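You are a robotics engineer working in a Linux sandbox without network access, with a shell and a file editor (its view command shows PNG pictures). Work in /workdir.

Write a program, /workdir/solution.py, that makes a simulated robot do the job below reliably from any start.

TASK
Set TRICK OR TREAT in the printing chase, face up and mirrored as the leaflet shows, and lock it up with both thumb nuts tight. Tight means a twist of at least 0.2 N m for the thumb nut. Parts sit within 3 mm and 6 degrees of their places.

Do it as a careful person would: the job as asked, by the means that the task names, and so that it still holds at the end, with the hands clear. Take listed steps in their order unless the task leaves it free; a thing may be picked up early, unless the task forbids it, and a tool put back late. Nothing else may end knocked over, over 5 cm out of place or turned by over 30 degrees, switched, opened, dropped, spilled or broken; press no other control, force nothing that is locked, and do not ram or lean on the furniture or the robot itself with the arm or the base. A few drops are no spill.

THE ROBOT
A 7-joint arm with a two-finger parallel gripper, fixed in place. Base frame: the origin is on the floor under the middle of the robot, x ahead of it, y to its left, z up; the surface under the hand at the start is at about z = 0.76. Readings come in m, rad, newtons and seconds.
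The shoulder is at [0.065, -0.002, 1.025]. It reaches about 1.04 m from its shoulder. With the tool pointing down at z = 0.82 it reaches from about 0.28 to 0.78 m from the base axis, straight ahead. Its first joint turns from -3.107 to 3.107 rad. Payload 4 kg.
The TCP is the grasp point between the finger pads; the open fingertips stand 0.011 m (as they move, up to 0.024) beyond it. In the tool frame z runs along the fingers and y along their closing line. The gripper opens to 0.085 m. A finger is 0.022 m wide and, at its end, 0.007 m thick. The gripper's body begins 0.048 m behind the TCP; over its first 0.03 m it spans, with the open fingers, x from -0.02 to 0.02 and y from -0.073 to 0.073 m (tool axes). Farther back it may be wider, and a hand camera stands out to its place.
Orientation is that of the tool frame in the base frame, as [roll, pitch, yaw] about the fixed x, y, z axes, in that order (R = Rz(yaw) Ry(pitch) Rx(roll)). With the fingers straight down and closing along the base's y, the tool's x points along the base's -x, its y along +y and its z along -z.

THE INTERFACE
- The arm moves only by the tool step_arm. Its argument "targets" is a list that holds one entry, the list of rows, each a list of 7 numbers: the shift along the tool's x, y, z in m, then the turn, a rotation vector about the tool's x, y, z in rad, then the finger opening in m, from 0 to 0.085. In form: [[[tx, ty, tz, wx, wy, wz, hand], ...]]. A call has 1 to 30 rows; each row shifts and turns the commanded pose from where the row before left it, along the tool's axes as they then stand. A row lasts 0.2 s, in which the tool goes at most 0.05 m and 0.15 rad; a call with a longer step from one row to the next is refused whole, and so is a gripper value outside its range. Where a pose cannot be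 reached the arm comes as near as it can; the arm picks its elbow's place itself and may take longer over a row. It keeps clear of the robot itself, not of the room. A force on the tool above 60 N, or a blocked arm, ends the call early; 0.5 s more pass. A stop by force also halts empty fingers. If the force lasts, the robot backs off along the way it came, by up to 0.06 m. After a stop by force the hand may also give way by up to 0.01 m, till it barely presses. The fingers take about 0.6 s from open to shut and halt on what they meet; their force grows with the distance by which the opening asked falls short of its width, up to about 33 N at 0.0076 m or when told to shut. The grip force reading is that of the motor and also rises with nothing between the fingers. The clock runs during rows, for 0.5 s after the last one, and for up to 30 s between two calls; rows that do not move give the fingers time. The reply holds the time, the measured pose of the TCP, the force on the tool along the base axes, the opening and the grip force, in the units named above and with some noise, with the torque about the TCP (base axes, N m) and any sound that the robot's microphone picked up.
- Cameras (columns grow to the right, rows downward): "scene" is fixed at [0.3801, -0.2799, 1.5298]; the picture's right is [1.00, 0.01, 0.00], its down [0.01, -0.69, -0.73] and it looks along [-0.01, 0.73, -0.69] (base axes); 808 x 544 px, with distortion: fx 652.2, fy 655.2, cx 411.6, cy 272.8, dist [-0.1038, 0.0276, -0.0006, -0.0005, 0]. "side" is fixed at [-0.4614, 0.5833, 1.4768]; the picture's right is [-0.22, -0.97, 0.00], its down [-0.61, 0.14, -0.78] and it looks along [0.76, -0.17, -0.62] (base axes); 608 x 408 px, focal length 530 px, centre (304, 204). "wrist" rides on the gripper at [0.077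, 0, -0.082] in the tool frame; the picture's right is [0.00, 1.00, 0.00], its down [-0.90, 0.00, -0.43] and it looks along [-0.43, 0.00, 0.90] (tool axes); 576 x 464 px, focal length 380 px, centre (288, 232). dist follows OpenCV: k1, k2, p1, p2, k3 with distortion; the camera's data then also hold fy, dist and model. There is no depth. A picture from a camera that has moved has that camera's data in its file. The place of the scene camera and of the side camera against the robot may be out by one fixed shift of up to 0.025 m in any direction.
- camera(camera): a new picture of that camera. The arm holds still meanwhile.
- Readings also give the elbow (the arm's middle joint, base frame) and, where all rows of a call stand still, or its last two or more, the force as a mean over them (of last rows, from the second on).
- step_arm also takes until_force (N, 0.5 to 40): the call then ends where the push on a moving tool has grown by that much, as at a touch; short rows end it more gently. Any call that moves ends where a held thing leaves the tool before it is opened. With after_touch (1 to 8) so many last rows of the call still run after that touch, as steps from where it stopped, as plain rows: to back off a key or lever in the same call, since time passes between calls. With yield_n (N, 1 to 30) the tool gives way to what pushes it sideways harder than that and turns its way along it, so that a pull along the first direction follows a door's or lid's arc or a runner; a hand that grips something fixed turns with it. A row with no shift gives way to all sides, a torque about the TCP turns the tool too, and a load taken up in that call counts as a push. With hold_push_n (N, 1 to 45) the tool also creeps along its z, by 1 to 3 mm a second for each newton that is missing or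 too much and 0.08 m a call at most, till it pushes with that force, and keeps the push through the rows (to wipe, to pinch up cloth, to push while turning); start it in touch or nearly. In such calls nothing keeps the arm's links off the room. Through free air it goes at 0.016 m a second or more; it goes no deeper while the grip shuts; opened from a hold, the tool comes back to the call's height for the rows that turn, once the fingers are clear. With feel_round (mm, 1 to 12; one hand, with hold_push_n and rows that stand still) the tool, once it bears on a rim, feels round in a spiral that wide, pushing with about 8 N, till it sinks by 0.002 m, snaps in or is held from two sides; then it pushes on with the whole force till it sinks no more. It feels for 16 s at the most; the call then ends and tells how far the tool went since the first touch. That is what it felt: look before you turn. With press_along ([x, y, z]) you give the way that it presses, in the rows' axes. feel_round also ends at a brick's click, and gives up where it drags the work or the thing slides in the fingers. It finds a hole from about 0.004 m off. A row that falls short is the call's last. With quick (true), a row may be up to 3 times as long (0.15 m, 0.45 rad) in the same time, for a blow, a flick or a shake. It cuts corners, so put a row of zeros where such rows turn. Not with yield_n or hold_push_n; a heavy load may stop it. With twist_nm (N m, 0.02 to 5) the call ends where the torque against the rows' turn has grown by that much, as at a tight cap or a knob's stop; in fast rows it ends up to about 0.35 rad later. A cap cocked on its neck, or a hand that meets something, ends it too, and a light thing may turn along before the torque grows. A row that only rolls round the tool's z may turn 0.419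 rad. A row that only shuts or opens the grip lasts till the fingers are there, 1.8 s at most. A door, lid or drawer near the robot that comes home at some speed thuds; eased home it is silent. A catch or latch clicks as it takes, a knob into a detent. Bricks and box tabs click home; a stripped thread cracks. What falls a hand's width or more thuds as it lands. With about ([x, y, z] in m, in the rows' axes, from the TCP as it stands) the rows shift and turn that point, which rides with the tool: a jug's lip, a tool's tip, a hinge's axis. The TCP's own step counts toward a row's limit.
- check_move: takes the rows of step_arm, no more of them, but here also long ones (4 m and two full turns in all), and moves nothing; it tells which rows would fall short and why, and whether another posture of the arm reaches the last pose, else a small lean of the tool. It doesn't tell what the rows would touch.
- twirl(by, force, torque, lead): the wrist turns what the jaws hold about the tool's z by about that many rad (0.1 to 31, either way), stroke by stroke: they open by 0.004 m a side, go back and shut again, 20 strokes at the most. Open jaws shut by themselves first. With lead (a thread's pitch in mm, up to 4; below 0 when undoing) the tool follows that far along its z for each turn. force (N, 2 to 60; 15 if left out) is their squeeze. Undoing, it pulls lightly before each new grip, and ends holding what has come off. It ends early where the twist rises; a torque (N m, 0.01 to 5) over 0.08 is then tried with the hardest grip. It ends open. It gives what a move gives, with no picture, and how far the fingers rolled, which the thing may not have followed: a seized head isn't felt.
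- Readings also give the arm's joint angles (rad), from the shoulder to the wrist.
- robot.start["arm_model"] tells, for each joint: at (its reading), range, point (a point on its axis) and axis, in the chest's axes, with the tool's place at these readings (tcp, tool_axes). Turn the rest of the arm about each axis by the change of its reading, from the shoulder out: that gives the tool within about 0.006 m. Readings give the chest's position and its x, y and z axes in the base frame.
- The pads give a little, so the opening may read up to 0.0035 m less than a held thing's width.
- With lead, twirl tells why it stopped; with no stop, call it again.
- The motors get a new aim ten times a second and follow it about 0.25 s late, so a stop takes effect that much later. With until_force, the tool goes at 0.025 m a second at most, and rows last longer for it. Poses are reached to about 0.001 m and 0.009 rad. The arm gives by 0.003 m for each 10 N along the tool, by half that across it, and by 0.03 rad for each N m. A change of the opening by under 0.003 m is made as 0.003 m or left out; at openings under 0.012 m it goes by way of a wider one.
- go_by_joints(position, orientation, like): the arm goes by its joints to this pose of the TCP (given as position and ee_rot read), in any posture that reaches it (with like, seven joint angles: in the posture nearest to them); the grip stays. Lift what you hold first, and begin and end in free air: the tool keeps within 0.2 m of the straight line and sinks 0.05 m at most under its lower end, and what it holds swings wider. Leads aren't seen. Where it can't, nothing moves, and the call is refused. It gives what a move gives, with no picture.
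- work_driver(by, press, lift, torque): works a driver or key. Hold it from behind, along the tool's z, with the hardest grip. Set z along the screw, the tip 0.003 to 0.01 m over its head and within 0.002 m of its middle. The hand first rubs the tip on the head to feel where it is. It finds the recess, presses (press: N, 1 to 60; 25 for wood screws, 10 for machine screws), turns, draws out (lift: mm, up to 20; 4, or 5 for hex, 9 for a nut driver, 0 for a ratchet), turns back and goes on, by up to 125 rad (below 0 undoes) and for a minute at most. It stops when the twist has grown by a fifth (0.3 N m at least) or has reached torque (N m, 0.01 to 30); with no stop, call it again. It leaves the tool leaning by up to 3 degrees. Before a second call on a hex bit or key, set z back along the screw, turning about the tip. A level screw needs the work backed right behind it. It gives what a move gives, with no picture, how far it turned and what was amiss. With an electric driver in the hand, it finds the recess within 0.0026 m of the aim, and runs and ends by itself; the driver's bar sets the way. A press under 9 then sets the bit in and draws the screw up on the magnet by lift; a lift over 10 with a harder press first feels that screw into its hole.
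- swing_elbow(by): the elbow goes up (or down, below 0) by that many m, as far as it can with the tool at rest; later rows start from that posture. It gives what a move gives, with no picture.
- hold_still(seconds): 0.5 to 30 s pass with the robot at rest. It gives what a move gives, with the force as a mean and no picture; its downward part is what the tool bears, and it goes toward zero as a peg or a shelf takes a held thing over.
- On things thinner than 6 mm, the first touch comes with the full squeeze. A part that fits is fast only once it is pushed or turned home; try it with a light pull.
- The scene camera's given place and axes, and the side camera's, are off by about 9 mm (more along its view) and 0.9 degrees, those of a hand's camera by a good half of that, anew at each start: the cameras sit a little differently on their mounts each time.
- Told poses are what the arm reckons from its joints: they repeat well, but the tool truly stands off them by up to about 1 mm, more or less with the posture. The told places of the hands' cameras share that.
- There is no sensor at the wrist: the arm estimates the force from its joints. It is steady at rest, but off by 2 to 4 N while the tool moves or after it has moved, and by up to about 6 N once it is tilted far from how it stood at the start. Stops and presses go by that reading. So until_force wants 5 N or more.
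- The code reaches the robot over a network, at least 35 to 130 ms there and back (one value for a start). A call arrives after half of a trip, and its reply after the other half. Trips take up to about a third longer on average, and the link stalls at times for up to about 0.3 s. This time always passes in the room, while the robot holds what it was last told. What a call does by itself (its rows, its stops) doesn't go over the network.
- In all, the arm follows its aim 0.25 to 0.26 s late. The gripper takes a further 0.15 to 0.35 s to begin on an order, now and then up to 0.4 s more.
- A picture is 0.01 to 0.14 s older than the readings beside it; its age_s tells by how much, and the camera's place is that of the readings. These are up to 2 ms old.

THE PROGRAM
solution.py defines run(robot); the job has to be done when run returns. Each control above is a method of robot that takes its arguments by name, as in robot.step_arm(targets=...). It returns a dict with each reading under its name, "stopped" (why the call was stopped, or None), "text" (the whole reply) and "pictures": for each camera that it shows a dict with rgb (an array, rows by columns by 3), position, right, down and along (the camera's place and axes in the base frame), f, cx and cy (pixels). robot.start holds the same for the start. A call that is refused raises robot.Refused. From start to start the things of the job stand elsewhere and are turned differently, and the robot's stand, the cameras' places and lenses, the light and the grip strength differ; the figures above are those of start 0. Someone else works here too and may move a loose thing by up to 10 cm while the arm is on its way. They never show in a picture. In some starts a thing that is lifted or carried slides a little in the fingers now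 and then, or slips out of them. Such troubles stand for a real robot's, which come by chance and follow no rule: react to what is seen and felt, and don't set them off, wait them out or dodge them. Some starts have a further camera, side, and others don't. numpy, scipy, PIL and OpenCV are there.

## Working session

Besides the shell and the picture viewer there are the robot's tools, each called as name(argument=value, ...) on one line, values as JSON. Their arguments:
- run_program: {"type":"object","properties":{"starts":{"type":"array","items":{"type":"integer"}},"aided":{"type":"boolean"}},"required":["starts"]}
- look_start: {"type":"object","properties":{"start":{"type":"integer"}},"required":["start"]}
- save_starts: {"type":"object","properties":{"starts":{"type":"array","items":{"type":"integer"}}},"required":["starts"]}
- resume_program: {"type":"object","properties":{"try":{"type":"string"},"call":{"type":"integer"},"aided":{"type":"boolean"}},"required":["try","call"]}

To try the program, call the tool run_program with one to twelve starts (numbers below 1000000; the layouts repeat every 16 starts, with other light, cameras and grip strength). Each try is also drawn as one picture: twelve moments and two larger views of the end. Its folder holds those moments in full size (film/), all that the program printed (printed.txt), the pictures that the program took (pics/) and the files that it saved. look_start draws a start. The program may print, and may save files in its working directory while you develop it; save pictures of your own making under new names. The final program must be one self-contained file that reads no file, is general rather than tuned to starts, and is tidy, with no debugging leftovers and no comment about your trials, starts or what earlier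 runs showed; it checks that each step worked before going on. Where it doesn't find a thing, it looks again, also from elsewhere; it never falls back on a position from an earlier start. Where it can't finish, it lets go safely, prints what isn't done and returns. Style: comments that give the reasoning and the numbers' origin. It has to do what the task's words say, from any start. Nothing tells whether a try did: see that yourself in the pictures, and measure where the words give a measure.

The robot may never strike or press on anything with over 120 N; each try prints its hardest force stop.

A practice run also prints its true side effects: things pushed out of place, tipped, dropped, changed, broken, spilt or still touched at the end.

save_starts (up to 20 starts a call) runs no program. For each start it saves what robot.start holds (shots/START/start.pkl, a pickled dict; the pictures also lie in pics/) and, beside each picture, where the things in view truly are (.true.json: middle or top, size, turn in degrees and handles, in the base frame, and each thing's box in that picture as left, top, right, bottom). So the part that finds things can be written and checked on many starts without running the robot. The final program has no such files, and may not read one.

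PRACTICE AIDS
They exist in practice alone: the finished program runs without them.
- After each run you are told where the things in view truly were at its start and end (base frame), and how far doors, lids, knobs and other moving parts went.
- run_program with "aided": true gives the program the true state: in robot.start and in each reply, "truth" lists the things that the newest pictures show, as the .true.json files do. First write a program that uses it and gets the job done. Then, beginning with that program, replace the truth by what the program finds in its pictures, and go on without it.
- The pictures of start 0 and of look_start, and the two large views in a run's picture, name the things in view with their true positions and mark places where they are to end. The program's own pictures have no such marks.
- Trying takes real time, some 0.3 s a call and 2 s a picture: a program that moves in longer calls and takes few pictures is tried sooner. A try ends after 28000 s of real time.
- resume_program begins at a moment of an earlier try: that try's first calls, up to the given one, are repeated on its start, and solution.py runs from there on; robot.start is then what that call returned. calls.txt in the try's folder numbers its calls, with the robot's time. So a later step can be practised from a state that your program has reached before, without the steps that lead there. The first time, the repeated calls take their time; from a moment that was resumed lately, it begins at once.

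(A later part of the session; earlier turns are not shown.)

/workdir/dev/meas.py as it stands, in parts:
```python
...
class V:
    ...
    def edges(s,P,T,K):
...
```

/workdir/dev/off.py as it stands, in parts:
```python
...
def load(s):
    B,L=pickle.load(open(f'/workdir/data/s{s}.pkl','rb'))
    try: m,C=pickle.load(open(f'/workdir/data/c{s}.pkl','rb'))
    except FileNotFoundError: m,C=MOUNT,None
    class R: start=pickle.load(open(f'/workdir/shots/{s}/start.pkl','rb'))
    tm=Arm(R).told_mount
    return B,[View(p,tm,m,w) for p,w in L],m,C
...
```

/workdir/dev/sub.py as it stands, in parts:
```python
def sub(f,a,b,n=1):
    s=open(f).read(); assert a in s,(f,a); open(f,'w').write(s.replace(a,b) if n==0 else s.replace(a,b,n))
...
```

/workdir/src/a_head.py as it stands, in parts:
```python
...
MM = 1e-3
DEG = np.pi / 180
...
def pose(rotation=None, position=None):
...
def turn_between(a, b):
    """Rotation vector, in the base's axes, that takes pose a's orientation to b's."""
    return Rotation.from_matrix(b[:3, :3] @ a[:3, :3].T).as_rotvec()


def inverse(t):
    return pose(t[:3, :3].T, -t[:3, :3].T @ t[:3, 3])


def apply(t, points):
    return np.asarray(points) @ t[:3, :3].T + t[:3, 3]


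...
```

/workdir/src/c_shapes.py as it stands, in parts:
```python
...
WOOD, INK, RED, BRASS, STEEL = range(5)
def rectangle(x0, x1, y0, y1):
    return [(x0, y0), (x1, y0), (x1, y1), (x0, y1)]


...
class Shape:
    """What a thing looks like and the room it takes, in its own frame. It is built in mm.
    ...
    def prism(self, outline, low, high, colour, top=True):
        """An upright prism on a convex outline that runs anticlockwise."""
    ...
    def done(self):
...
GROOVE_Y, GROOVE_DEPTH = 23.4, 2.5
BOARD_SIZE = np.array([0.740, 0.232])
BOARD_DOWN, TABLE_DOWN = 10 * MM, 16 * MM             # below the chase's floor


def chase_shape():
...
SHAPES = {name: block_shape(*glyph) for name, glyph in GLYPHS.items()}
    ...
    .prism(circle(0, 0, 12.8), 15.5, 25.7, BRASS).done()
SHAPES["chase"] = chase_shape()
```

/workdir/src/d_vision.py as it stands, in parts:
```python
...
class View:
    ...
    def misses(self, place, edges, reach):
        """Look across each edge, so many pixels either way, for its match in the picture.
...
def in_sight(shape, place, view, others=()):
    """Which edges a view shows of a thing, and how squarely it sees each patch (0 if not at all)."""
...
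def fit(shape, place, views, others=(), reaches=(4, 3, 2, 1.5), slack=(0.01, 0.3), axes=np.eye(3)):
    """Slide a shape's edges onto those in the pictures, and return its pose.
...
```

```bash
cd /workdir && cat src/d_vision.py
```

```text
# ---------------------------------------------------------------------------------- seeing

def sample(image, pixels, interpolation=cv2.INTER_LINEAR):
    flat = np.clip(pixels, -1e4, 1e4).astype(np.float32).reshape(len(pixels), -1, 2)
    return cv2.remap(image, flat, None, interpolation).reshape(pixels.shape[:-1] + image.shape[2:])


def tone_of(rgb):
    """Square roots even out the grain between light and dark."""
    return cv2.GaussianBlur(16 * np.sqrt(rgb.astype(np.float32) + 4), (0, 0), 0.6)


class View:
    """A wrist picture and where it was taken from."""

    def __init__(self, picture, told_mount, mount, opening):
        axes = np.array([picture["right"], picture["down"], picture["along"]]).T
        self.tool = pose(Rotation.from_matrix(axes).as_matrix(), picture["position"]) \
            @ inverse(told_mount)
        self.rgb, self.opening = picture["rgb"], opening
        self.focus, self.centre = picture["f"], np.array([picture["cx"], picture["cy"]])
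        self.tone = tone_of(self.rgb)
        self.mount_at(mount)

    def mount_at(self, mount):
        self.camera = self.tool @ mount
        self.eye = self.camera[:3, 3]
        self.free = np.zeros(self.rgb.shape[:2], np.uint8)     # 1 where no finger is in the way
        self.free[4:-4, 4:-4] = 1
        for box in hand_boxes(self.opening)[:6] + np.array([[-0.7 * MM], [0.7 * MM]]):
            corners = self.project(apply(self.tool, grid(*box.T))).astype(np.int32)
            cv2.fillConvexPoly(self.free, cv2.convexHull(corners), 0)

    def project(self, points):
        local = (points - self.eye) @ self.camera[:3, :3]
        return local[..., :2] / np.maximum(local[..., 2:], 0.01) * self.focus + self.centre

    def rays(self, pixels):
        """Directions through pixels, one unit long along the camera's axis."""
        flat = (pixels - self.centre) / self.focus
        return flat @ self.camera[:3, :2].T + self.camera[:3, 2]

    def sees(self, points):
        return sample(self.free, self.project(points), cv2.INTER_NEAREST) > 0

    def across(self, points, along):
        """Pixels of points on edges, and the edges' normals in the picture (to their right)."""
        pixels = self.project(points)
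        way = unit(self.project(points + along * 1e-4) - pixels)
        return pixels, way[..., ::-1] * [-1, 1]

    def misses(self, place, edges, reach):
        """Look across each edge, so many pixels either way, for its match in the picture.

        Returns the points, by how many pixels each misses, the pixels that it gains for each
        metre that it moves, and the match's weight.
        """
        points = apply(place, edges[:, :3])
        pixels, normal = self.across(points, edges[:, 3:6] @ place[:3, :3].T)
        steps = np.arange(-reach - 1, reach + 1.01, 0.5)
        strip = steps[:, None, None] * normal[:, None, None] \
            + np.array([[-1.2], [0], [1.2]]) * (normal[:, ::-1] * [1, -1])[:, None, None]
        profile = sample(self.tone, pixels[:, None, None] + strip, cv2.INTER_CUBIC).mean(2)
        change = profile[:, 2:] - profile[:, :-2]
        slope = norm(change)
        # From ink to wood the picture always gets warmer, even where the ink shines.
        slope[(edges[:, 12:] == Shape.INKED) & (change @ [1, 0, -0.7] < 0)] = 0
        before, middle, after, steps = slope[:, :-2], slope[:, 1:-1], slope[:, 2:], steps[2:-2]
        merit = ((middle >= after) & (middle > before)) * np.minimum(middle, 20) \
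            * np.exp(-(steps / reach) ** 2)
        best = np.arange(len(edges)), merit.argmax(1)
        before, middle, after = before[best], middle[best], after[best]
        miss = steps[best[1]] + 0.25 * (before - after) / (before - 2 * middle + after - 1e-6)
        weight = (merit[best] > 0) * np.clip((middle - 2.5) / 8, 0, 1)
        local = (points - self.eye) @ self.camera[:3, :3]
        gain = np.c_[normal, -np.sum(normal * local[:, :2], 1) / local[:, 2]] / local[:, 2:]
        return points, np.clip(miss, -reach, reach), self.focus * gain @ self.camera[:3, :3].T, weight


def levers(points, gain, origin):
    """How matches respond to a shift, and to a turn about an origin."""
    return np.c_[gain, np.cross(points - origin, gain)]


def robust_step(jacobian, miss, weight, reach, stiffness, pull):
    """Least squares with a prior, in which matches that disagree with the rest fade out."""
    step = np.zeros(jacobian.shape[1])
    for _ in range(4):
        w = weight / (1 + ((miss - jacobian @ step) / (reach / 3.5)) ** 2)
        step = np.linalg.solve(jacobian.T @ (jacobian * w[:, None]) + stiffness,
                               jacobian.T @ (w * miss) + stiffness @ pull)
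    return step


def in_sight(shape, place, view, others=()):
    """Which edges a view shows of a thing, and how squarely it sees each patch (0 if not at all)."""
    edges, facing = (a[0] for a in shape.shows(apply(inverse(place), view.eye[None])))
    points = apply(place, np.r_[shape.edges[:, :3], shape.patches[:, :3]])
    clear = view.sees(points)
    middle = apply(place, shape.middle)
    for other, there in others:
        centre = apply(there, other.middle)
        if norm(np.cross(centre - middle, unit(view.eye - middle))) < shape.radius + other.radius:
            back = inverse(there)
            clear &= ~other.hides(apply(back, points), apply(back, view.eye))
    return edges & clear[:len(edges)], facing * clear[len(edges):]


def fit(shape, place, views, others=(), reaches=(4, 3, 2, 1.5), slack=(0.01, 0.3), axes=np.eye(3)):
    """Slide a shape's edges onto those in the pictures, and return its pose.

    slack is how far (m, rad) the first pose may be out: two numbers, or six along given axes.
    """
    frame = np.kron(np.eye(2), axes)
    stiffness = frame @ np.diag(np.repeat(slack, 6 // len(slack)) ** -2.0) @ frame.T
    centred = pose(position=shape.middle)
    first = place @ centred
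    for k, reach in enumerate(reaches):
        if k % 2 == 0:
            shown = [(v, shape.edges[in_sight(shape, place, v, others)[0]]) for v in views]
        found = [view.misses(place, edges, reach) for view, edges in shown if len(edges)]
        if not found:
            break
        points, miss, gain, weight = (np.concatenate(a) for a in zip(*found))
        now = place @ centred
        step = robust_step(levers(points, gain, now[:3, 3]), miss, weight, reach, stiffness,
                           np.r_[(first - now)[:3, 3], turn_between(now, first)])
        place = nudged(now, step) @ inverse(centred)
    return place


def mount_from_fingers(views):
    """A first place for the camera: the shift within 18 mm that best lays the fingers on theirs."""
    shifts = grid(*[span(-0.018, 0.018, 0.0012)] * 3)
    total = np.zeros(len(shifts))
    for view in views:
        view.mount_at(MOUNT)
        edges = finger_shape(view.opening)
        points = apply(view.tool, edges[:, :3] - shifts[:, None])
        pixels, normal = view.across(points, edges[:, 3:6] @ view.tool[:3, :3].T)
        total += np.sum(sample(grain_of(view.tone, 1.5), pixels) * doubled(normal), (1, 2))
    return shifted(MOUNT, shifts[total.argmax()])


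def calibrate(views, mount, chase=None):
    """Refine the camera's place on the hand, from the fingers and, if given, the chase too.

    The fingers tie the camera to the pads. The chase, seen from many sides, fixes its turn.
    """
    shape = SHAPES["chase"]
    stiffness = np.diag(np.repeat([0.005, 0.01, 0.01, 0.02], 3) ** -2.0)
    for reach in (4, 3, 3, 2, 2, 1.5, 1.5):
        rows = []
        for view in views:
            view.mount_at(mount)
            things = [(view.tool, finger_shape(view.opening), 0)]
            if chase is not None:
                things.append((chase, shape.edges[in_sight(shape, chase, view)[0]], 1))
            for place, edges, loose in things:
                if len(edges):
                    points, miss, gain, weight = view.misses(place, edges, reach)
                    by_camera = -levers(points, gain, view.eye) @ np.kron(np.eye(2), view.tool[:3, :3])
                    rows.append((np.c_[by_camera, loose * levers(points, gain, place[:3, 3])],
                                 miss, weight))
        step = robust_step(*(np.concatenate(a) for a in zip(*rows)), reach, stiffness, np.zeros(12))
        mount = nudged(mount, step[:6])
        if chase is not None:
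            chase = nudged(chase, step[6:])
    for view in views:
        view.mount_at(mount)
    return mount, chase


def doubled(direction):
    """A direction at twice its angle, so that opposite ways become the same."""
    u, v = direction[..., 0], direction[..., 1]
    return np.stack([u * u - v * v, 2 * u * v], -1)


def grain_of(tone, blur):
    """The edges' normals at twice their angle: one unit long on a clear edge, nought on a flat."""
    u, v = (cv2.Sobel(tone, cv2.CV_32F, *way, scale=1 / 8) for way in ((1, 0), (0, 1)))
    tensor = cv2.GaussianBlur(np.dstack([(u * u).sum(2), (v * v).sum(2), (u * v).sum(2)]),
                              (0, 0), blur)
    uu, vv, uv = np.moveaxis(tensor, 2, 0)
    return np.dstack([uu - vv, 2 * uv]) / (uu + vv + 30)[..., None]


def colours_of(rgb, wood):
    """How much (-1 to 1) each pixel looks like wood, ink, red paint, brass and steel.

    Colours are taken as log ratios to the board's, which removes the light's strength and cast.
    The borders lie between the clusters that these materials make in wrist pictures.
    """
    light, green, blue = np.moveaxis(np.log((rgb + 6.0) / (wood + 6)), -1, 0)
    red, yellow = light - green, green - blue
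    warm = (light + 2.2 * yellow + 0.78) / 0.4
    lit = (light + 1.6) / 0.3
    return np.clip(np.stack([
        np.minimum.reduce([warm, (0.35 - red) / 0.1, (0.65 - yellow) / 0.15, lit]),
        -warm,
        np.minimum((red - 0.4 * np.maximum(yellow, 0) - 0.25) / 0.1, lit),
        np.minimum.reduce([(yellow + np.maximum(light, 0) - 0.3) / 0.15, (0.4 - red) / 0.1, lit]),
        np.minimum(np.maximum((-0.1 - yellow) / 0.1, -0.3), lit)], -1), -1, 1).astype(np.float32)


def features(view, middle, half, scale, wood, blur):
    """Colours and grain of a square cut from a view; all nought where the view is blocked."""
    size = (2 * half + 1,) * 2
    warp = np.c_[np.eye(2) * scale, half - scale * middle]
    rgb = view.rgb if scale > 0.8 else cv2.GaussianBlur(view.rgb, (0, 0), 0.4 / scale)
    rgb = cv2.warpAffine(rgb, warp, size, borderMode=cv2.BORDER_REPLICATE)
    free = cv2.warpAffine(view.free, warp, size, flags=cv2.INTER_NEAREST)
    return np.dstack([colours_of(rgb, wood), grain_of(tone_of(rgb), blur)]) * free[..., None]


def standing(shape, rotations):
    """Poses with these rotations in which a shape rests on z = 0, its middle over the origin."""
    poses = np.tile(np.eye(4), (len(rotations), 1, 1))
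    poses[:, :3, :3] = rotations
    poses[:, :2, 3] = -(rotations @ shape.middle)[:, :2]
    poses[:, 2, 3] = -(rotations[:, 2] @ shape.corners.T).min(1)
    return poses


def search(shape, rotations, spots, views, wood, keep=3):
    """Try a shape in every rotation, resting on every spot. Returns the best (score, pose)s."""
    poses = standing(shape, rotations)
    centre = spots.mean(0)
    poses[:, :3, 3] += centre
    lift = shape.middle[2] * Z
    scores = np.zeros((len(poses), len(spots)), np.float32)
    for view in views:
        middle = view.project(centre + lift)
        scale = min(1, 30 * norm(view.eye - centre) / (shape.radius * view.focus))
        edges, facing = shape.shows(np.einsum("ni,nij->nj", view.eye - poses[:, :3, 3], poses[:, :3, :3]))
        pixels, normal = view.across(carried(poses, shape.edges[:, :3]),
                                     shape.edges[:, 3:6] @ rotations.transpose(0, 2, 1))
        grain = doubled(normal) / np.maximum(edges.sum(1), 1)[:, None, None]
        facing /= facing.sum(1, keepdims=True) + 1e-6
        e, p = np.nonzero(edges), np.nonzero(facing)
        pixels = np.r_[pixels[e], pixels[e], view.project(carried(poses, shape.patches[:, :3]))[p]]
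        channel = np.r_[np.repeat([5, 6], len(e[0])), shape.patches[p[1], 6].astype(int)]
        pixels = np.rint((pixels - middle) * scale).astype(int)
        shifts = np.rint((view.project(spots + lift) - middle) * scale).astype(int)
        half = int(np.abs(pixels).max() + np.abs(shifts).max())
        if half > 400:
            continue
        cut = features(view, middle, half, scale, wood, 1.2)
        stride = np.array([1, 2 * half + 1]) * cut.shape[2]
        index = (pixels + half) @ stride + channel
        used = np.bincount(index, minlength=cut.size) > 0
        template = sparse.csr_matrix(
            (np.r_[grain[e].T.ravel(), 0.6 * facing[p]].astype(np.float32),
             (np.r_[e[0], e[0], p[0]], (np.cumsum(used) - 1)[index])), (len(poses), used.sum()))
        scores += template @ cut.ravel()[np.flatnonzero(used)[:, None] + shifts @ stride]
    best, found = scores.argmax(1), []
    for k in np.argsort(-scores.max(1)):
        if all(norm(turn_between(poses[k], other)) > 0.5 for _, other in found):
            found.append((scores[k, best[k]] / len(views), shifted(poses[k], spots[best[k]] - centre)))
            if len(found) == keep:
                break
    return found


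def agreement(shape, place, views, wood, others=()):
    """How well (up to 1) pictures bear out a pose: by edges, by colours, and how much was seen."""
    total, count = np.zeros(2), np.zeros(2)
    for view in views:
        edges, facing = in_sight(shape, place, view, others)
        if edges.sum() < 5 or facing.sum() < 1:
            continue
        edges = shape.edges[edges]
        _, miss, _, weight = view.misses(place, edges, 2)
        pixels = view.project(apply(place, shape.patches[facing > 0, :3]))
        colours = colours_of(sample(view.rgb, pixels[None]), wood)[0]
        colours = colours[np.arange(len(pixels)), shape.patches[facing > 0, 6].astype(int)]
        total += weight @ np.exp(-(miss / 0.9) ** 2), colours @ facing[facing > 0]
        count += len(edges), facing.sum()
    return (*(total / np.maximum(count, 1)), count[0] / len(shape.edges))


def sweep(view, neighbours, floor, ceiling):
    """Surface points of one view: for each textured patch, the height at which others match it."""
    # A straight edge matches all along itself, so it takes two views that lie in different ways.
    ways = [unit((v.eye - view.eye) * [1, 1, 0]) for v in neighbours]
    pairs = [(a, b) for a, b in itertools.combinations(range(len(ways)), 2)
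             if abs(ways[a] @ ways[b]) < 0.9]
    if not pairs:
        return np.zeros((0, 3))

    def halved(v):
        grey = cv2.resize(v.tone[..., 1:].mean(2), None, fx=0.5, fy=0.5, interpolation=cv2.INTER_AREA)
        return grey - 128, cv2.erode(v.free, np.ones((9, 9)))[::2, ::2].copy()

    def mean(image):
        return cv2.blur(image, (5, 5))

    grey, free = halved(view)
    average = mean(grey)
    variance = mean(grey * grey) - average ** 2
    chosen = (variance > 20) & (free > 0)
    others = [(v, *halved(v)) for v in neighbours]
    size = grey.shape[::-1]
    frame = grid([0, size[0]], [0, size[1]]).astype(np.float32) * 0.5 + np.float32(size) / 4
    rays = view.rays(2 * frame + 0.5)
    # Levels evenly spaced in 1 / depth move the picture by the same 0.7 pixels each.
    levels = view.eye[2] - 1 / span(1 / (view.eye[2] - floor), 1 / (view.eye[2] - ceiling), 0.035)
    merit = np.zeros((len(levels), chosen.sum()), np.float32)
    for k, level in enumerate(levels):
        corners = view.eye + rays * (level - view.eye[2]) / rays[:, 2:]
        matches = []
        for other, image, unblocked in others:
            warp = cv2.getPerspectiveTransform(
                (other.project(corners).astype(np.float32) - 0.5) / 2, frame)
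            image = cv2.warpPerspective(image, warp, size)
            seen = cv2.warpPerspective(unblocked, warp, size, flags=cv2.INTER_NEAREST)[chosen]
            level_mean = mean(image)[chosen]
            spread = mean(image * image)[chosen] - level_mean ** 2
            matches.append(seen * (mean(image * grey)[chosen] - level_mean * average[chosen])
                           / np.sqrt((variance[chosen] + 1) * (np.abs(spread) + 1)))
        merit[k] = np.max([np.minimum(matches[a], matches[b]) for a, b in pairs], axis=0)
    best = merit.argmax(0)
    rival = np.where(np.abs(np.arange(len(levels))[:, None] - best) > 4, merit, -1).max(0)
    good = (merit.max(0) > 0.72) & (merit.max(0) > rival + 0.08) & (best > 0) & (best < len(levels) - 1)
    rays = view.rays(2 * np.argwhere(chosen)[good, ::-1] + 0.5)
    return view.eye + rays * (levels[best[good], None] - view.eye[2]) / rays[:, 2:]


def stereo(views, table):
    """Points on surfaces up to 90 mm above the table, each found from two views at least."""
    clouds = []
    for view in views:
        others = sorted((v for v in views if norm(v.eye - view.eye) > 0.03),
                        key=lambda v: norm((v.eye - view.eye) * [1, 1, 2]))[:5]
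        clouds.append(sweep(view, others, table - 0.012, table + 0.09))
    points = np.vstack(clouds)
    source = np.repeat(np.arange(len(views)), [len(c) for c in clouds])
    kept = np.zeros(len(points), bool)
    for k in np.unique(source):
        near = cKDTree(points[source != k]).query(points[source == k], 3, distance_upper_bound=0.003)[0]
        kept[source == k] = np.isfinite(near[:, 2])
    return points[kept]
```

```bash
cd /workdir && cat src/e_bench.py src/g_job.py dev/off.py dev/sub.py dev/collect.py dev/t_cal.py dev/t_st.py
```

```text
# ---------------------------------------------------------------------------------- the bench

def board_guesses(picture, height):
    """Likely poses of the board in a fixed camera's picture, best first.

    Seen from above it is a light oblong on a black top, with the darker chase in its middle.
    """
    cell = 0.008
    across = span(-1.2, 1.2, cell)
    places = grid(across, across, [height])
    local = (places - picture["position"]) @ np.array(
        [picture["right"], picture["down"], picture["along"]]).T
    flat = local[:, :2] / np.maximum(local[:, 2:], 1e-3)
    off = np.sum(flat ** 2, 1, keepdims=True)
    k1, k2 = picture.get("dist", [0, 0])[:2]
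    pixels = flat * (1 + k1 * off + k2 * off ** 2) * [picture["f"], picture.get("fy", picture["f"])]
    pixels = np.where(off < 1, pixels + [picture["cx"], picture["cy"]], -9)
    light = np.log(picture["rgb"][..., 0].astype(np.float32) + 10)
    top = sample(np.dstack([light, np.ones_like(light)]), pixels.reshape(len(across), -1, 2))
    window = span(-0.48, 0.48, cell)
    found = []
    for yaw in span(0, 175, 5) * DEG:
        u, v = (grid(window, window) @ turn(yaw * Z)[:2, :2]).T.reshape(2, len(window), -1)

        def mean(x, y, half_x, half_y):
            mask = ((abs(u - x) < half_x) & (abs(v - y) < half_y)).astype(np.float32)
            total, seen = np.moveaxis(cv2.filter2D(top, -1, mask / mask.sum()), 2, 0)
            return np.where(seen > 0.2, total / np.maximum(seen, 0.2), np.nan)

        chase, score = mean(0, 0, 0.07, 0.07), 1
        for side in (1, -1):
            flank = mean(side * 0.16, 0, 0.08, 0.09)
            end = mean(side * 0.3, 0, 0.06, 0.09) - mean(side * 0.42, 0, 0.04, 0.09)
            score = score * np.clip(flank - chase, 0, 0.5) \
                * np.clip(mean(0, side * 0.095, 0.07, 0.012) - chase, 0.02, 0.3) \
                * np.clip(flank - mean(0, side * 0.13, 0.3, 0.012), 0.1, 1) \
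                * np.nan_to_num(np.clip(end, 0.1, 1.3), nan=0.5)
        score = np.nan_to_num(score).ravel() * (abs(norm(places[:, :2]) - 0.6) < 0.3)
        place = places[score.argmax()]
        behind = turn(yaw * Z)[:, 1] @ place > 0          # the board's y points away from the robot
        found.append((score.max(), pose(turn((yaw if behind else yaw + np.pi) * Z), place)))
    guesses = []
    for _, guess in sorted(found, key=lambda item: -item[0]):
        if all(norm((guess - other)[:3, 3]) > 0.1 for other in guesses):
            guesses.append(guess)
    return guesses[:3]


class Terrain:
    """The height of whatever is on the bench, on a grid that lies along the board."""
    CELL = 0.0015
    LOW, HIGH = np.array([-0.75, -0.35]), np.array([0.75, 0.45])

    def __init__(self, board, heights=None):
        self.board, self.back = board, inverse(board)
        size = np.ceil((self.HIGH - self.LOW) / self.CELL).astype(int)
        self.heights = np.full(size, -1, np.float32) if heights is None else heights
        self.grown = {}

    def cells(self, points):
        local = apply(self.back, points)
        index = ((local[..., :2] - self.LOW) / self.CELL).astype(int)
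        return (np.clip(index[..., 0], 0, self.heights.shape[0] - 1),
                np.clip(index[..., 1], 0, self.heights.shape[1] - 1)), local[..., 2]

    def places(self):
        """The cells' middles in the board's frame."""
        return self.LOW + (np.stack(np.indices(self.heights.shape), -1) + 0.5) * self.CELL

    def plus(self, points):
        heights = self.heights.copy()
        np.maximum.at(heights, *self.cells(points))
        return Terrain(self.board, heights)

    def clearance(self, points, margin):
        """How high points are above the tallest thing within a margin of each."""
        if margin not in self.grown:
            size = 2 * int(round(margin / self.CELL)) + 1
            self.grown[margin] = cv2.dilate(
                self.heights, cv2.getStructuringElement(cv2.MORPH_ELLIPSE, (size, size)))
        index, height = self.cells(points)
        return height - self.grown[margin][index]


@functools.cache
def hand_skin(millimetres):
    """Points on the hand at an opening, closest together on the fingertips."""
    steps = np.array([3, 3, 5, 5, 9, 9, 11, 15, 12, 10, 12]) * MM
    points = [box_skin(*box, step) for box, step in zip(hand_boxes(millimetres * MM), steps)]
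    points[7][:, :2] *= np.minimum(1, 0.045 / (norm(points[7][:, :2]) + 1e-9))[:, None]  # it's round
    return np.vstack(points)


def carried(poses, points):
    """Points of the tool frame, at each of several poses."""
    return points @ poses[:, :3, :3].transpose(0, 2, 1) + poses[:, None, :3, 3]


def camera_poses(eye, target):
    """Camera poses at an eye that look at a target, rolled all the way round."""
    along = unit(target - eye)
    first = swing_onto(Z, along)
    return [pose(first @ turn(roll * Z), eye) for roll in span(0, 345, 15) * DEG]


class Job:
    def __init__(self, robot):
        self.robot, self.arm = robot, Arm(robot)
        self.terrain = None
        self.load = np.zeros((0, 3))

    def travel(self, goal):
        """Go to a pose in free air, along the joints' natural path and as low as is clear."""
        arm, start = self.arm, self.arm.target
        first, last = arm.model.solve([start, goal])[0]
        first = np.clip(first, *arm.model.limits.T)
        first[6] += 2 * np.pi * round((arm.joints[6] - first[6]) / (2 * np.pi))
        skin = np.r_[hand_skin(round(arm.width / MM)), self.load]
        ends = self.terrain.clearance(carried(np.array([start, goal]), skin), 0.006).min(1)
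        count = int(max(norm((goal - start)[:3, 3]) / 0.025, np.abs(last - first).max() / 0.08)) + 2
        share = np.linspace(0, 1, count + 1)[:, None]
        arc = arm.model.forward(first + share * (last - first))
        # The joints would sweep the hand round on an arc, out over the clutter. Keep their turns,
        # but go straight if the arm can.
        straight = start[:3, 3] + share * (goal - start)[:3, 3]
        for rise, bulge in itertools.product((0, 0.02, 0.05, 0.1, 0.16), (0, 0.5, 1, -1)):
            path = arc.copy()
            path[:, :3, 3] = straight + bulge * (arc[:, :3, 3] - straight) \
                + rise * np.minimum(1, 5 * np.minimum(share, 1 - share)) * Z
            path[0], path[-1] = start, goal
            room = arm.model.solve(path)[1]
            if room.min() > min(room[0], 0) - 0.15 and \
                    self.terrain.clearance(carried(path, skin), 0.006).min() >= min(*ends, 0.012) - 0.001:
                return arm.run(np.concatenate([line(a, b, 0.03) for a, b in zip(path, path[1:])]))
        raise Failed("no clear way for the arm")

    def look(self, eyes, target, heading=None):
        """Take a picture of a target from the first of some eyes that suits the arm."""
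        arm = self.arm
        cameras = np.array([camera_poses(eye, target) for eye in eyes])
        cost = 0.4 * np.repeat(np.arange(len(eyes)), cameras.shape[1])
        cameras = cameras.reshape(-1, 4, 4)
        tools = cameras @ inverse(arm.mount)
        joints, room = arm.model.solve(tools)
        cost += 0.15 * np.abs(joints - arm.joints).max(1) - 2 * np.minimum(room, 0.25)
        if heading is not None:
            cost += 2 * (1 - np.abs(cameras[:, :3, 1] @ heading))
        skin = hand_skin(round(arm.width / MM))
        for k in np.argsort(cost):
            if room[k] > 0 and self.terrain.clearance(apply(tools[k], skin), 0.012).min() > 0.015:
                self.travel(tools[k])
                return arm.picture()
        return None

    def look_down(self, board, x, y, height, ahead=0.0):
        """A picture from above a spot on the board, or from as near to there as the arm gets."""
        eye = apply(board, [x, y, height])
        inward = -unit(eye * [1, 1, 0])
        return self.look([eye + k * 0.025 * inward for k in (0, 1, 2, 3, 4, -1, -2)],
                         apply(board, [x, y + ahead, 0]), board[:3, 0])

    def unknown_bench(self, board):
        terrain = Terrain(board)
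        terrain.heights[:] = np.where(terrain.places()[..., 1] > 0.22, 0.32, 0.1)
        return terrain
import glob,pickle,json,time,sys
for f in sorted(glob.glob('/workdir/src/*.py')): exec(compile(open(f).read(),f,'exec'))
np.set_printoptions(suppress=True,linewidth=170,precision=3)
ORDER=['bar','bar']+'K C I R T pumpkin R O bat T A E R T'.split()
def load(s):
    B,L=pickle.load(open(f'/workdir/data/s{s}.pkl','rb'))
    try: m,C=pickle.load(open(f'/workdir/data/c{s}.pkl','rb'))
    except FileNotFoundError: m,C=MOUNT,None
    class R: start=pickle.load(open(f'/workdir/shots/{s}/start.pkl','rb'))
    tm=Arm(R).told_mount
    return B,[View(p,tm,m,w) for p,w in L],m,C
def truth(s):
    T=json.load(open(f'/workdir/shots/{s}/pics/000_scene.true.json'))['things']; assert len(T)==16,len(T)
    return list(zip(ORDER,T))
def draw(v,things,k=2,box=None,size=None,gamma=.75):
    im=(255*(v.rgb[:,:,::-1]/255.)**gamma).astype(np.uint8)
    U=[v.project(apply(p,s.edges[in_sight(s,p,v)[0],:3])) for s,p in things]
    if box is None:
        s,p=things[0]; c=v.project(apply(p,s.middle)); h=1.5*s.radius*v.focus/norm(v.eye-p[:3,3]); box=(c[0]-h,c[1]-h,2*h,2*h)
        if size: k=size/(2*h)
    im=cv2.warpAffine(im,np.array([[k,0,-k*box[0]],[0,k,-k*box[1]]],float),(int(round(box[2]*k)),int(round(box[3]*k))),flags=cv2.INTER_CUBIC)
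    for uv in U:
        for q in (uv-box[:2])*k:
            if np.abs(q).max()<1e4: cv2.circle(im,(int(q[0]*16),int(q[1]*16)),10,(0,255,0),-1,cv2.LINE_AA,4)
    return im
def sheet(ims,n,name='/workdir/view/a.png'):
    ims=list(ims)+[np.zeros_like(ims[0])]*(-len(ims)%n)
    cv2.imwrite(name,np.vstack([np.hstack(ims[i:i+n]) for i in range(0,len(ims),n)]))
def sub(f,a,b,n=1):
    s=open(f).read(); assert a in s,(f,a); open(f,'w').write(s.replace(a,b) if n==0 else s.replace(a,b,n))
def between(f,a,b,new):
    s=open(f).read(); i=s.index(a); j=s.index(b,i) if b else len(s); open(f,'w').write(s[:i]+new+s[j:])
import pickle
def run(robot):
    job=Job(robot); arm=job.arm; log=[]
    old=arm.picture
    def pic():
        p=robot.camera(camera='wrist')['pictures']['wrist']; log.append((p,arm.width))
        v=View(p,arm.mount,arm.width); arm.offset=v.tool[:3,3]-arm.told[:3,3]
        print(len(log),arm.reply['time'],arm.joints.round(2),(arm.offset*1e3).round(1),((arm.told-arm.aim)[:3,3]*1e3).round(1),file=f); return v
    arm.picture=pic; f=open('log.txt','w')
    B=board_guesses(robot.start['pictures']['scene'],0.77)[0]; B[2,3]=0.766
    job.terrain=job.unknown_bench(B)
    job.look_down(B,0,0,.32)
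    for x in span(.39,-.39,-.13): job.look_down(B,x,.04,.42,.13)
    for i,x in enumerate(span(-.42,.42,.07)):
        y=0.06 if i%2 else -0.04
        job.look_down(B,x,y,.26,(0.02-y)*.5)
    pickle.dump((B,log),open('survey.pkl','wb')); f.close()
exec(open('dev/off.py').read())
S=SHAPES['chase']; ims=[]
for s in range(16):
    B,V,_,_=load(s); t=time.time()
    m=mount_from_fingers([V[0],V[12],V[16]]); m,_=calibrate(V,m); m1=m
    spots=apply(B,grid(span(-.08,.08,.004),span(-.08,.08,.004),[0]))
    rots=turn(np.array([(a+b)*DEG*Z for a in (0,90,180,270) for b in range(-12,13,3)]))@B[:3,:3]
    f=search(S,rots,spots,V[:1],None)
    C=fit(S,f[0][1],V[:1],reaches=(6,5,4,3,2,1.5),slack=(.01,.01,.003,.003,.003,.1))
    C=fit(S,C,V,reaches=(5,4,3))
    m,C=calibrate(V,m,C)
    print(s,[round(float(x[0]),2) for x in f],(m-MOUNT)[:3,3]*1e3,turn_between(MOUNT,m)/DEG,turn_between(m1,m)/DEG,C[:3,3]*1e3,Rotation.from_matrix(C[:3,:3]).as_euler('xyz',True).round(2),np.round(agreement(S,C,V,None),2),round(time.time()-t,1))
    pickle.dump((m,C),open(f'data/c{s}.pkl','wb'))
exec(open('dev/off.py').read())
ims=[]
for s in map(int,sys.argv[1:]):
    B,V,m,C=load(s); t=time.time()
    P=stereo(V,C[2,3]-TABLE_DOWN); print(s,len(P),time.time()-t); np.save(f'data/p{s}.npy',P)
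    L=apply(inverse(C),P)+[-.062,0,.016]; L=L[np.argsort(L[:,2])]; im=np.zeros((400,840,3),np.uint8)
    u=(L[:,0]*700+420).astype(int); v=(280-L[:,1]*700).astype(int); ok=(u>=0)&(u<840)&(v>=0)&(v<400)&(L[:,2]>.009)
    col=cv2.applyColorMap((255*np.clip(L[:,2]/.09,0,1)**.5).astype(np.uint8)[None],cv2.COLORMAP_JET)[0]
    im[v[ok],u[ok]]=col[ok]; ims.append(im)
sheet(ims[:4],2)
```

View /workdir/start0/pics/000_scene.png

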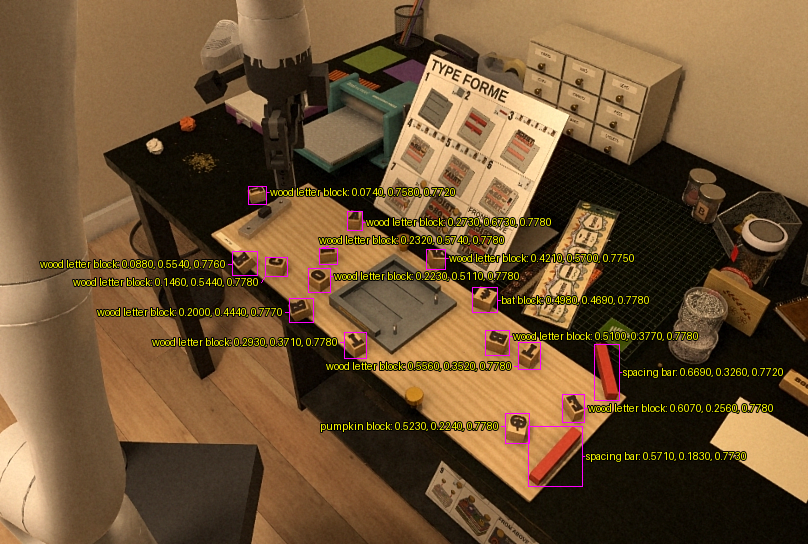

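```bash
cd /workdir && ls runs | tail -8; python3 - <<'E'
import json
T=json.load(open('shots/9/pics/000_scene.true.json'))
print(T.keys()); 
for t in T['things'][:5]: print(t)
E
```

```text
009_start10
009_start11
009_start12
009_start13
009_start14
009_start15
009_start8
009_start9
dict_keys(['time_s', 'things'])
{'name': 'spacing bar', 'centre': [0.655, 0.248, 0.773], 'size': [0.099, 0.016, 0.015], 'yaw': -155.0, 'tilt': 0, 'foot_top_z': [0.766, 0.781], 'box': [452, 177, 487, 202]}
{'name': 'spacing bar', 'centre': [0.642, 0.362, 0.772], 'size': [0.099, 0.016, 0.015], 'yaw': -161.0, 'tilt': 3, 'foot_top_z': [0.762, 0.783], 'box': [407, 187, 439, 212]}
{'name': 'wood letter block', 'centre': [0.044, 0.68, 0.778], 'size': [0.024, 0.03, 0.023], 'yaw': 133.0, 'tilt': 0, 'foot_top_z': [0.766, 0.789], 'box': [301, 447, 330, 478]}
{'name': 'wood letter block', 'centre': [0.392, 0.617, 0.769], 'size': [0.019, 0.03, 0.023], 'yaw': -156.0, 'tilt': 90, 'foot_top_z': [0.76, 0.779], 'box': [314, 282, 335, 302]}
{'name': 'wood letter block', 'centre': [0.147, 0.611, 0.778], 'size': [0.014, 0.03, 0.023], 'yaw': -140.0, 'tilt': 0, 'foot_top_z': [0.766, 0.789], 'box': [342, 381, 363, 406]}
```

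```bash
cd /workdir && python3 - <<'E'
exec(open('dev/sub.py').read())
f='src/c_shapes.py'
sub(f,'''BOARD_SIZE = np.array([0.740, 0.232])
BOARD_DOWN, TABLE_DOWN = 10 * MM, 16 * MM             # below the chase's floor
''','')
sub(f,'''SHAPES["chase"] = chase_shape()
''','''CHASE = chase_shape()
BOARD = Shape(20).prism(rectangle(-370, 370, -116, 116), 0, 6, WOOD).done()
CHASE_ON_BOARD = pose(position=np.array([-62, 0, 16]) * MM)       # to about 10 mm sideways
''')
sub('src/d_vision.py','''    shape = SHAPES["chase"]
''','')
sub('src/d_vision.py','shape.edges[in_sight(shape, chase, view)[0]], 1)','CHASE.edges[in_sight(CHASE, chase, view)[0]], 1)')
E
cat > dev/t_b2.py <<'E'
exec(open('dev/off.py').read())
ims=[]
for s in range(16):
    B,V,m,C=load(s); t=time.time()
    b=C@inverse(CHASE_ON_BOARD)
    b=fit(BOARD,b,V[8:],reaches=(24,16,10,6,3,2),slack=(.02,.02,.0003,.001,.001,.02),axes=b[:3,:3])
    rel=inverse(b)@C
    # edge residuals by side
    res={}
    for v in V[8:]:
        e=BOARD.edges[in_sight(BOARD,b,v)[0]]
        if not len(e): continue
        p,miss,gain,w=v.misses(b,e,6)
        for k,(ax,sg) in enumerate([(0,-1),(0,1),(1,-1),(1,1)]):
            ok=(abs(e[:,ax]*sg-[.370,.116][ax])<1e-6)&(w>.5)&(e[:,2]>.003)&(abs(e[:,5])<.1)
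            res.setdefault(k,[]).extend(miss[ok]/(gain[ok]@b[:3,ax])*sg*1e3)
    print(s,rel[:3,3]*1e3,turn_between(b,C)/DEG,[round(float(np.median(r)),2) if len(r) else None for r in res.values()],round(time.time()-t,1))
E
python3 dev/t_b2.py
```

```text
0 [-64.348  -0.031  17.742] [ 0.033  0.04  -0.007] [0.05, 0.17, -0.5, -0.46] 0.0
1 [-64.295   0.281  17.571] [ 0.01   0.076 -0.036] [0.13, 0.47, -0.55, -0.26] 0.0
2 [-64.303   0.027  17.472] [ 0.002  0.007 -0.017] [0.35, 0.23, -0.37, -0.5] 0.0
3 [-64.391   0.471  17.516] [-0.102 -0.048 -0.087] [-0.04, 0.06, -0.77, -0.35] 0.0
4 [-64.298  -0.172  17.217] [ 0.019  0.013 -0.003] [0.53, 0.87, -0.28, -0.5] 0.0
5 [-64.252   0.436  17.693] [ 0.077  0.019 -0.089] [0.29, -0.06, -0.19, -0.73] 0.1
6 [-64.521   0.326  17.478] [-0.105 -0.01   0.003] [0.09, 0.04, -0.72, -0.18] 0.0
7 [-64.225   0.483  17.364] [-0.005  0.054  0.023] [0.15, 0.11, -0.99, -0.25] 0.0
8 [-64.589   0.003  17.33 ] [-0.086 -0.005 -0.12 ] [0.17, -0.11, -0.24, -0.45] 0.0
9 [-63.73    0.524  17.225] [-0.074  0.03  -0.011] [0.29, 1.09, -0.4, -0.25] 0.0
10 [-64.646   0.139  17.377] [-0.067 -0.006 -0.058] [0.06, 0.05, -0.39, -0.37] 0.0
11 [-64.276  -0.087  17.436] [-0.022 -0.003  0.059] [0.16, 0.26, -0.58, -0.37] 0.0
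12 [-63.967   0.599  17.729] [-0.063  0.057  0.012] [0.03, 0.21, -0.81, -0.2] 0.0
13 [-64.51    0.078  17.767] [ 0.012  0.084 -0.008] [0.11, -0.05, -0.42, -0.58] 0.0
14 [-64.296   0.501  17.433] [-0.036 -0.002 -0.024] [0.14, -0.05, -0.81, -0.34] 0.0
15 [-64.049   0.489  17.956] [-0.011  0.095 -0.046] [-0.1, -0.02, -0.46, -0.39] 0.0
```

```bash
cd /workdir && sed -i 's/rectangle(-370, 370, -116, 116)/rectangle(-370, 370, -115, 115)/; s/np.array(\[-62, 0, 16\]) \* MM)       # to about 10 mm sideways/np.array([-64.3, 0, 16]) * MM)/' src/c_shapes.py && sed -i 's/\[.370,.116\]/[.370,.115]/' dev/t_b2.py && python3 dev/t_b2.py | head -8; python3 - <<'E'
exec(open('/workdir/dev/off.py').read())
for s in range(0,16,3):
    B,V,m,C=load(s); P=apply(CHASE_ON_BOARD@inverse(C),np.load(f'/workdir/data/p{s}.npy'))
    on=(abs(P[:,0])<.36)&(abs(P[:,1])<.11)&(P[:,2]<.012)&(abs(P[:,0])>.09)
    off=(P[:,1]>.125)&(P[:,2]<.004)
    print(s,on.sum(),np.percentile(P[on,2],[10,50,90])*1e3,off.sum(),np.percentile(P[off,2],[10,50,90])*1e3)
E
```

```text
0 [-64.644  -0.094  16.392] [0.044 0.052 0.015] [-0.02, 0.01, -0.03, -0.05] 0.0
1 [-64.461   0.029  16.22 ] [ 0.048  0.056 -0.013] [0.0, 0.1, 0.04, 0.03] 0.0
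2 [-64.38    0.04   16.059] [-0.012 -0.007  0.009] [0.1, 0.08, 0.01, 0.02] 0.0
3 [-64.51    0.114  16.321] [-0.104 -0.132 -0.075] [-0.21, -0.09, -0.03, -0.02] 0.0
4 [-64.569   0.006  15.777] [-0.018  0.023  0.005] [0.52, 0.32, -0.02, -0.02] 0.0
5 [-64.215   0.528  16.519] [ 0.002 -0.005 -0.008] [-0.19, -0.07, -0.02, -0.06] 0.0
6 [-64.543  -0.102  16.168] [-0.069 -0.086 -0.041] [0.01, 0.01, 0.0, -0.01] 0.0
7 [-64.243   0.028  16.388] [-0.002  0.001  0.022] [0.01, 0.0, -0.07, -0.05] 0.0
0 14284 [5.525 7.246 8.818] 7876 [0.904 3.548 3.832]
3 12211 [4.336 6.546 8.978] 4781 [1.038 2.073 3.673]
6 21405 [3.352 6.505 9.109] 16948 [0.375 0.735 3.347]
9 14781 [4.662 7.45  9.49 ] 17808 [1.009 1.461 1.822]
12 14193 [ 4.426  6.612 10.381] 9770 [-0.564  1.685  3.229]
15 13425 [4.367 7.117 9.612] 11694 [1.547 2.052 2.374]
```

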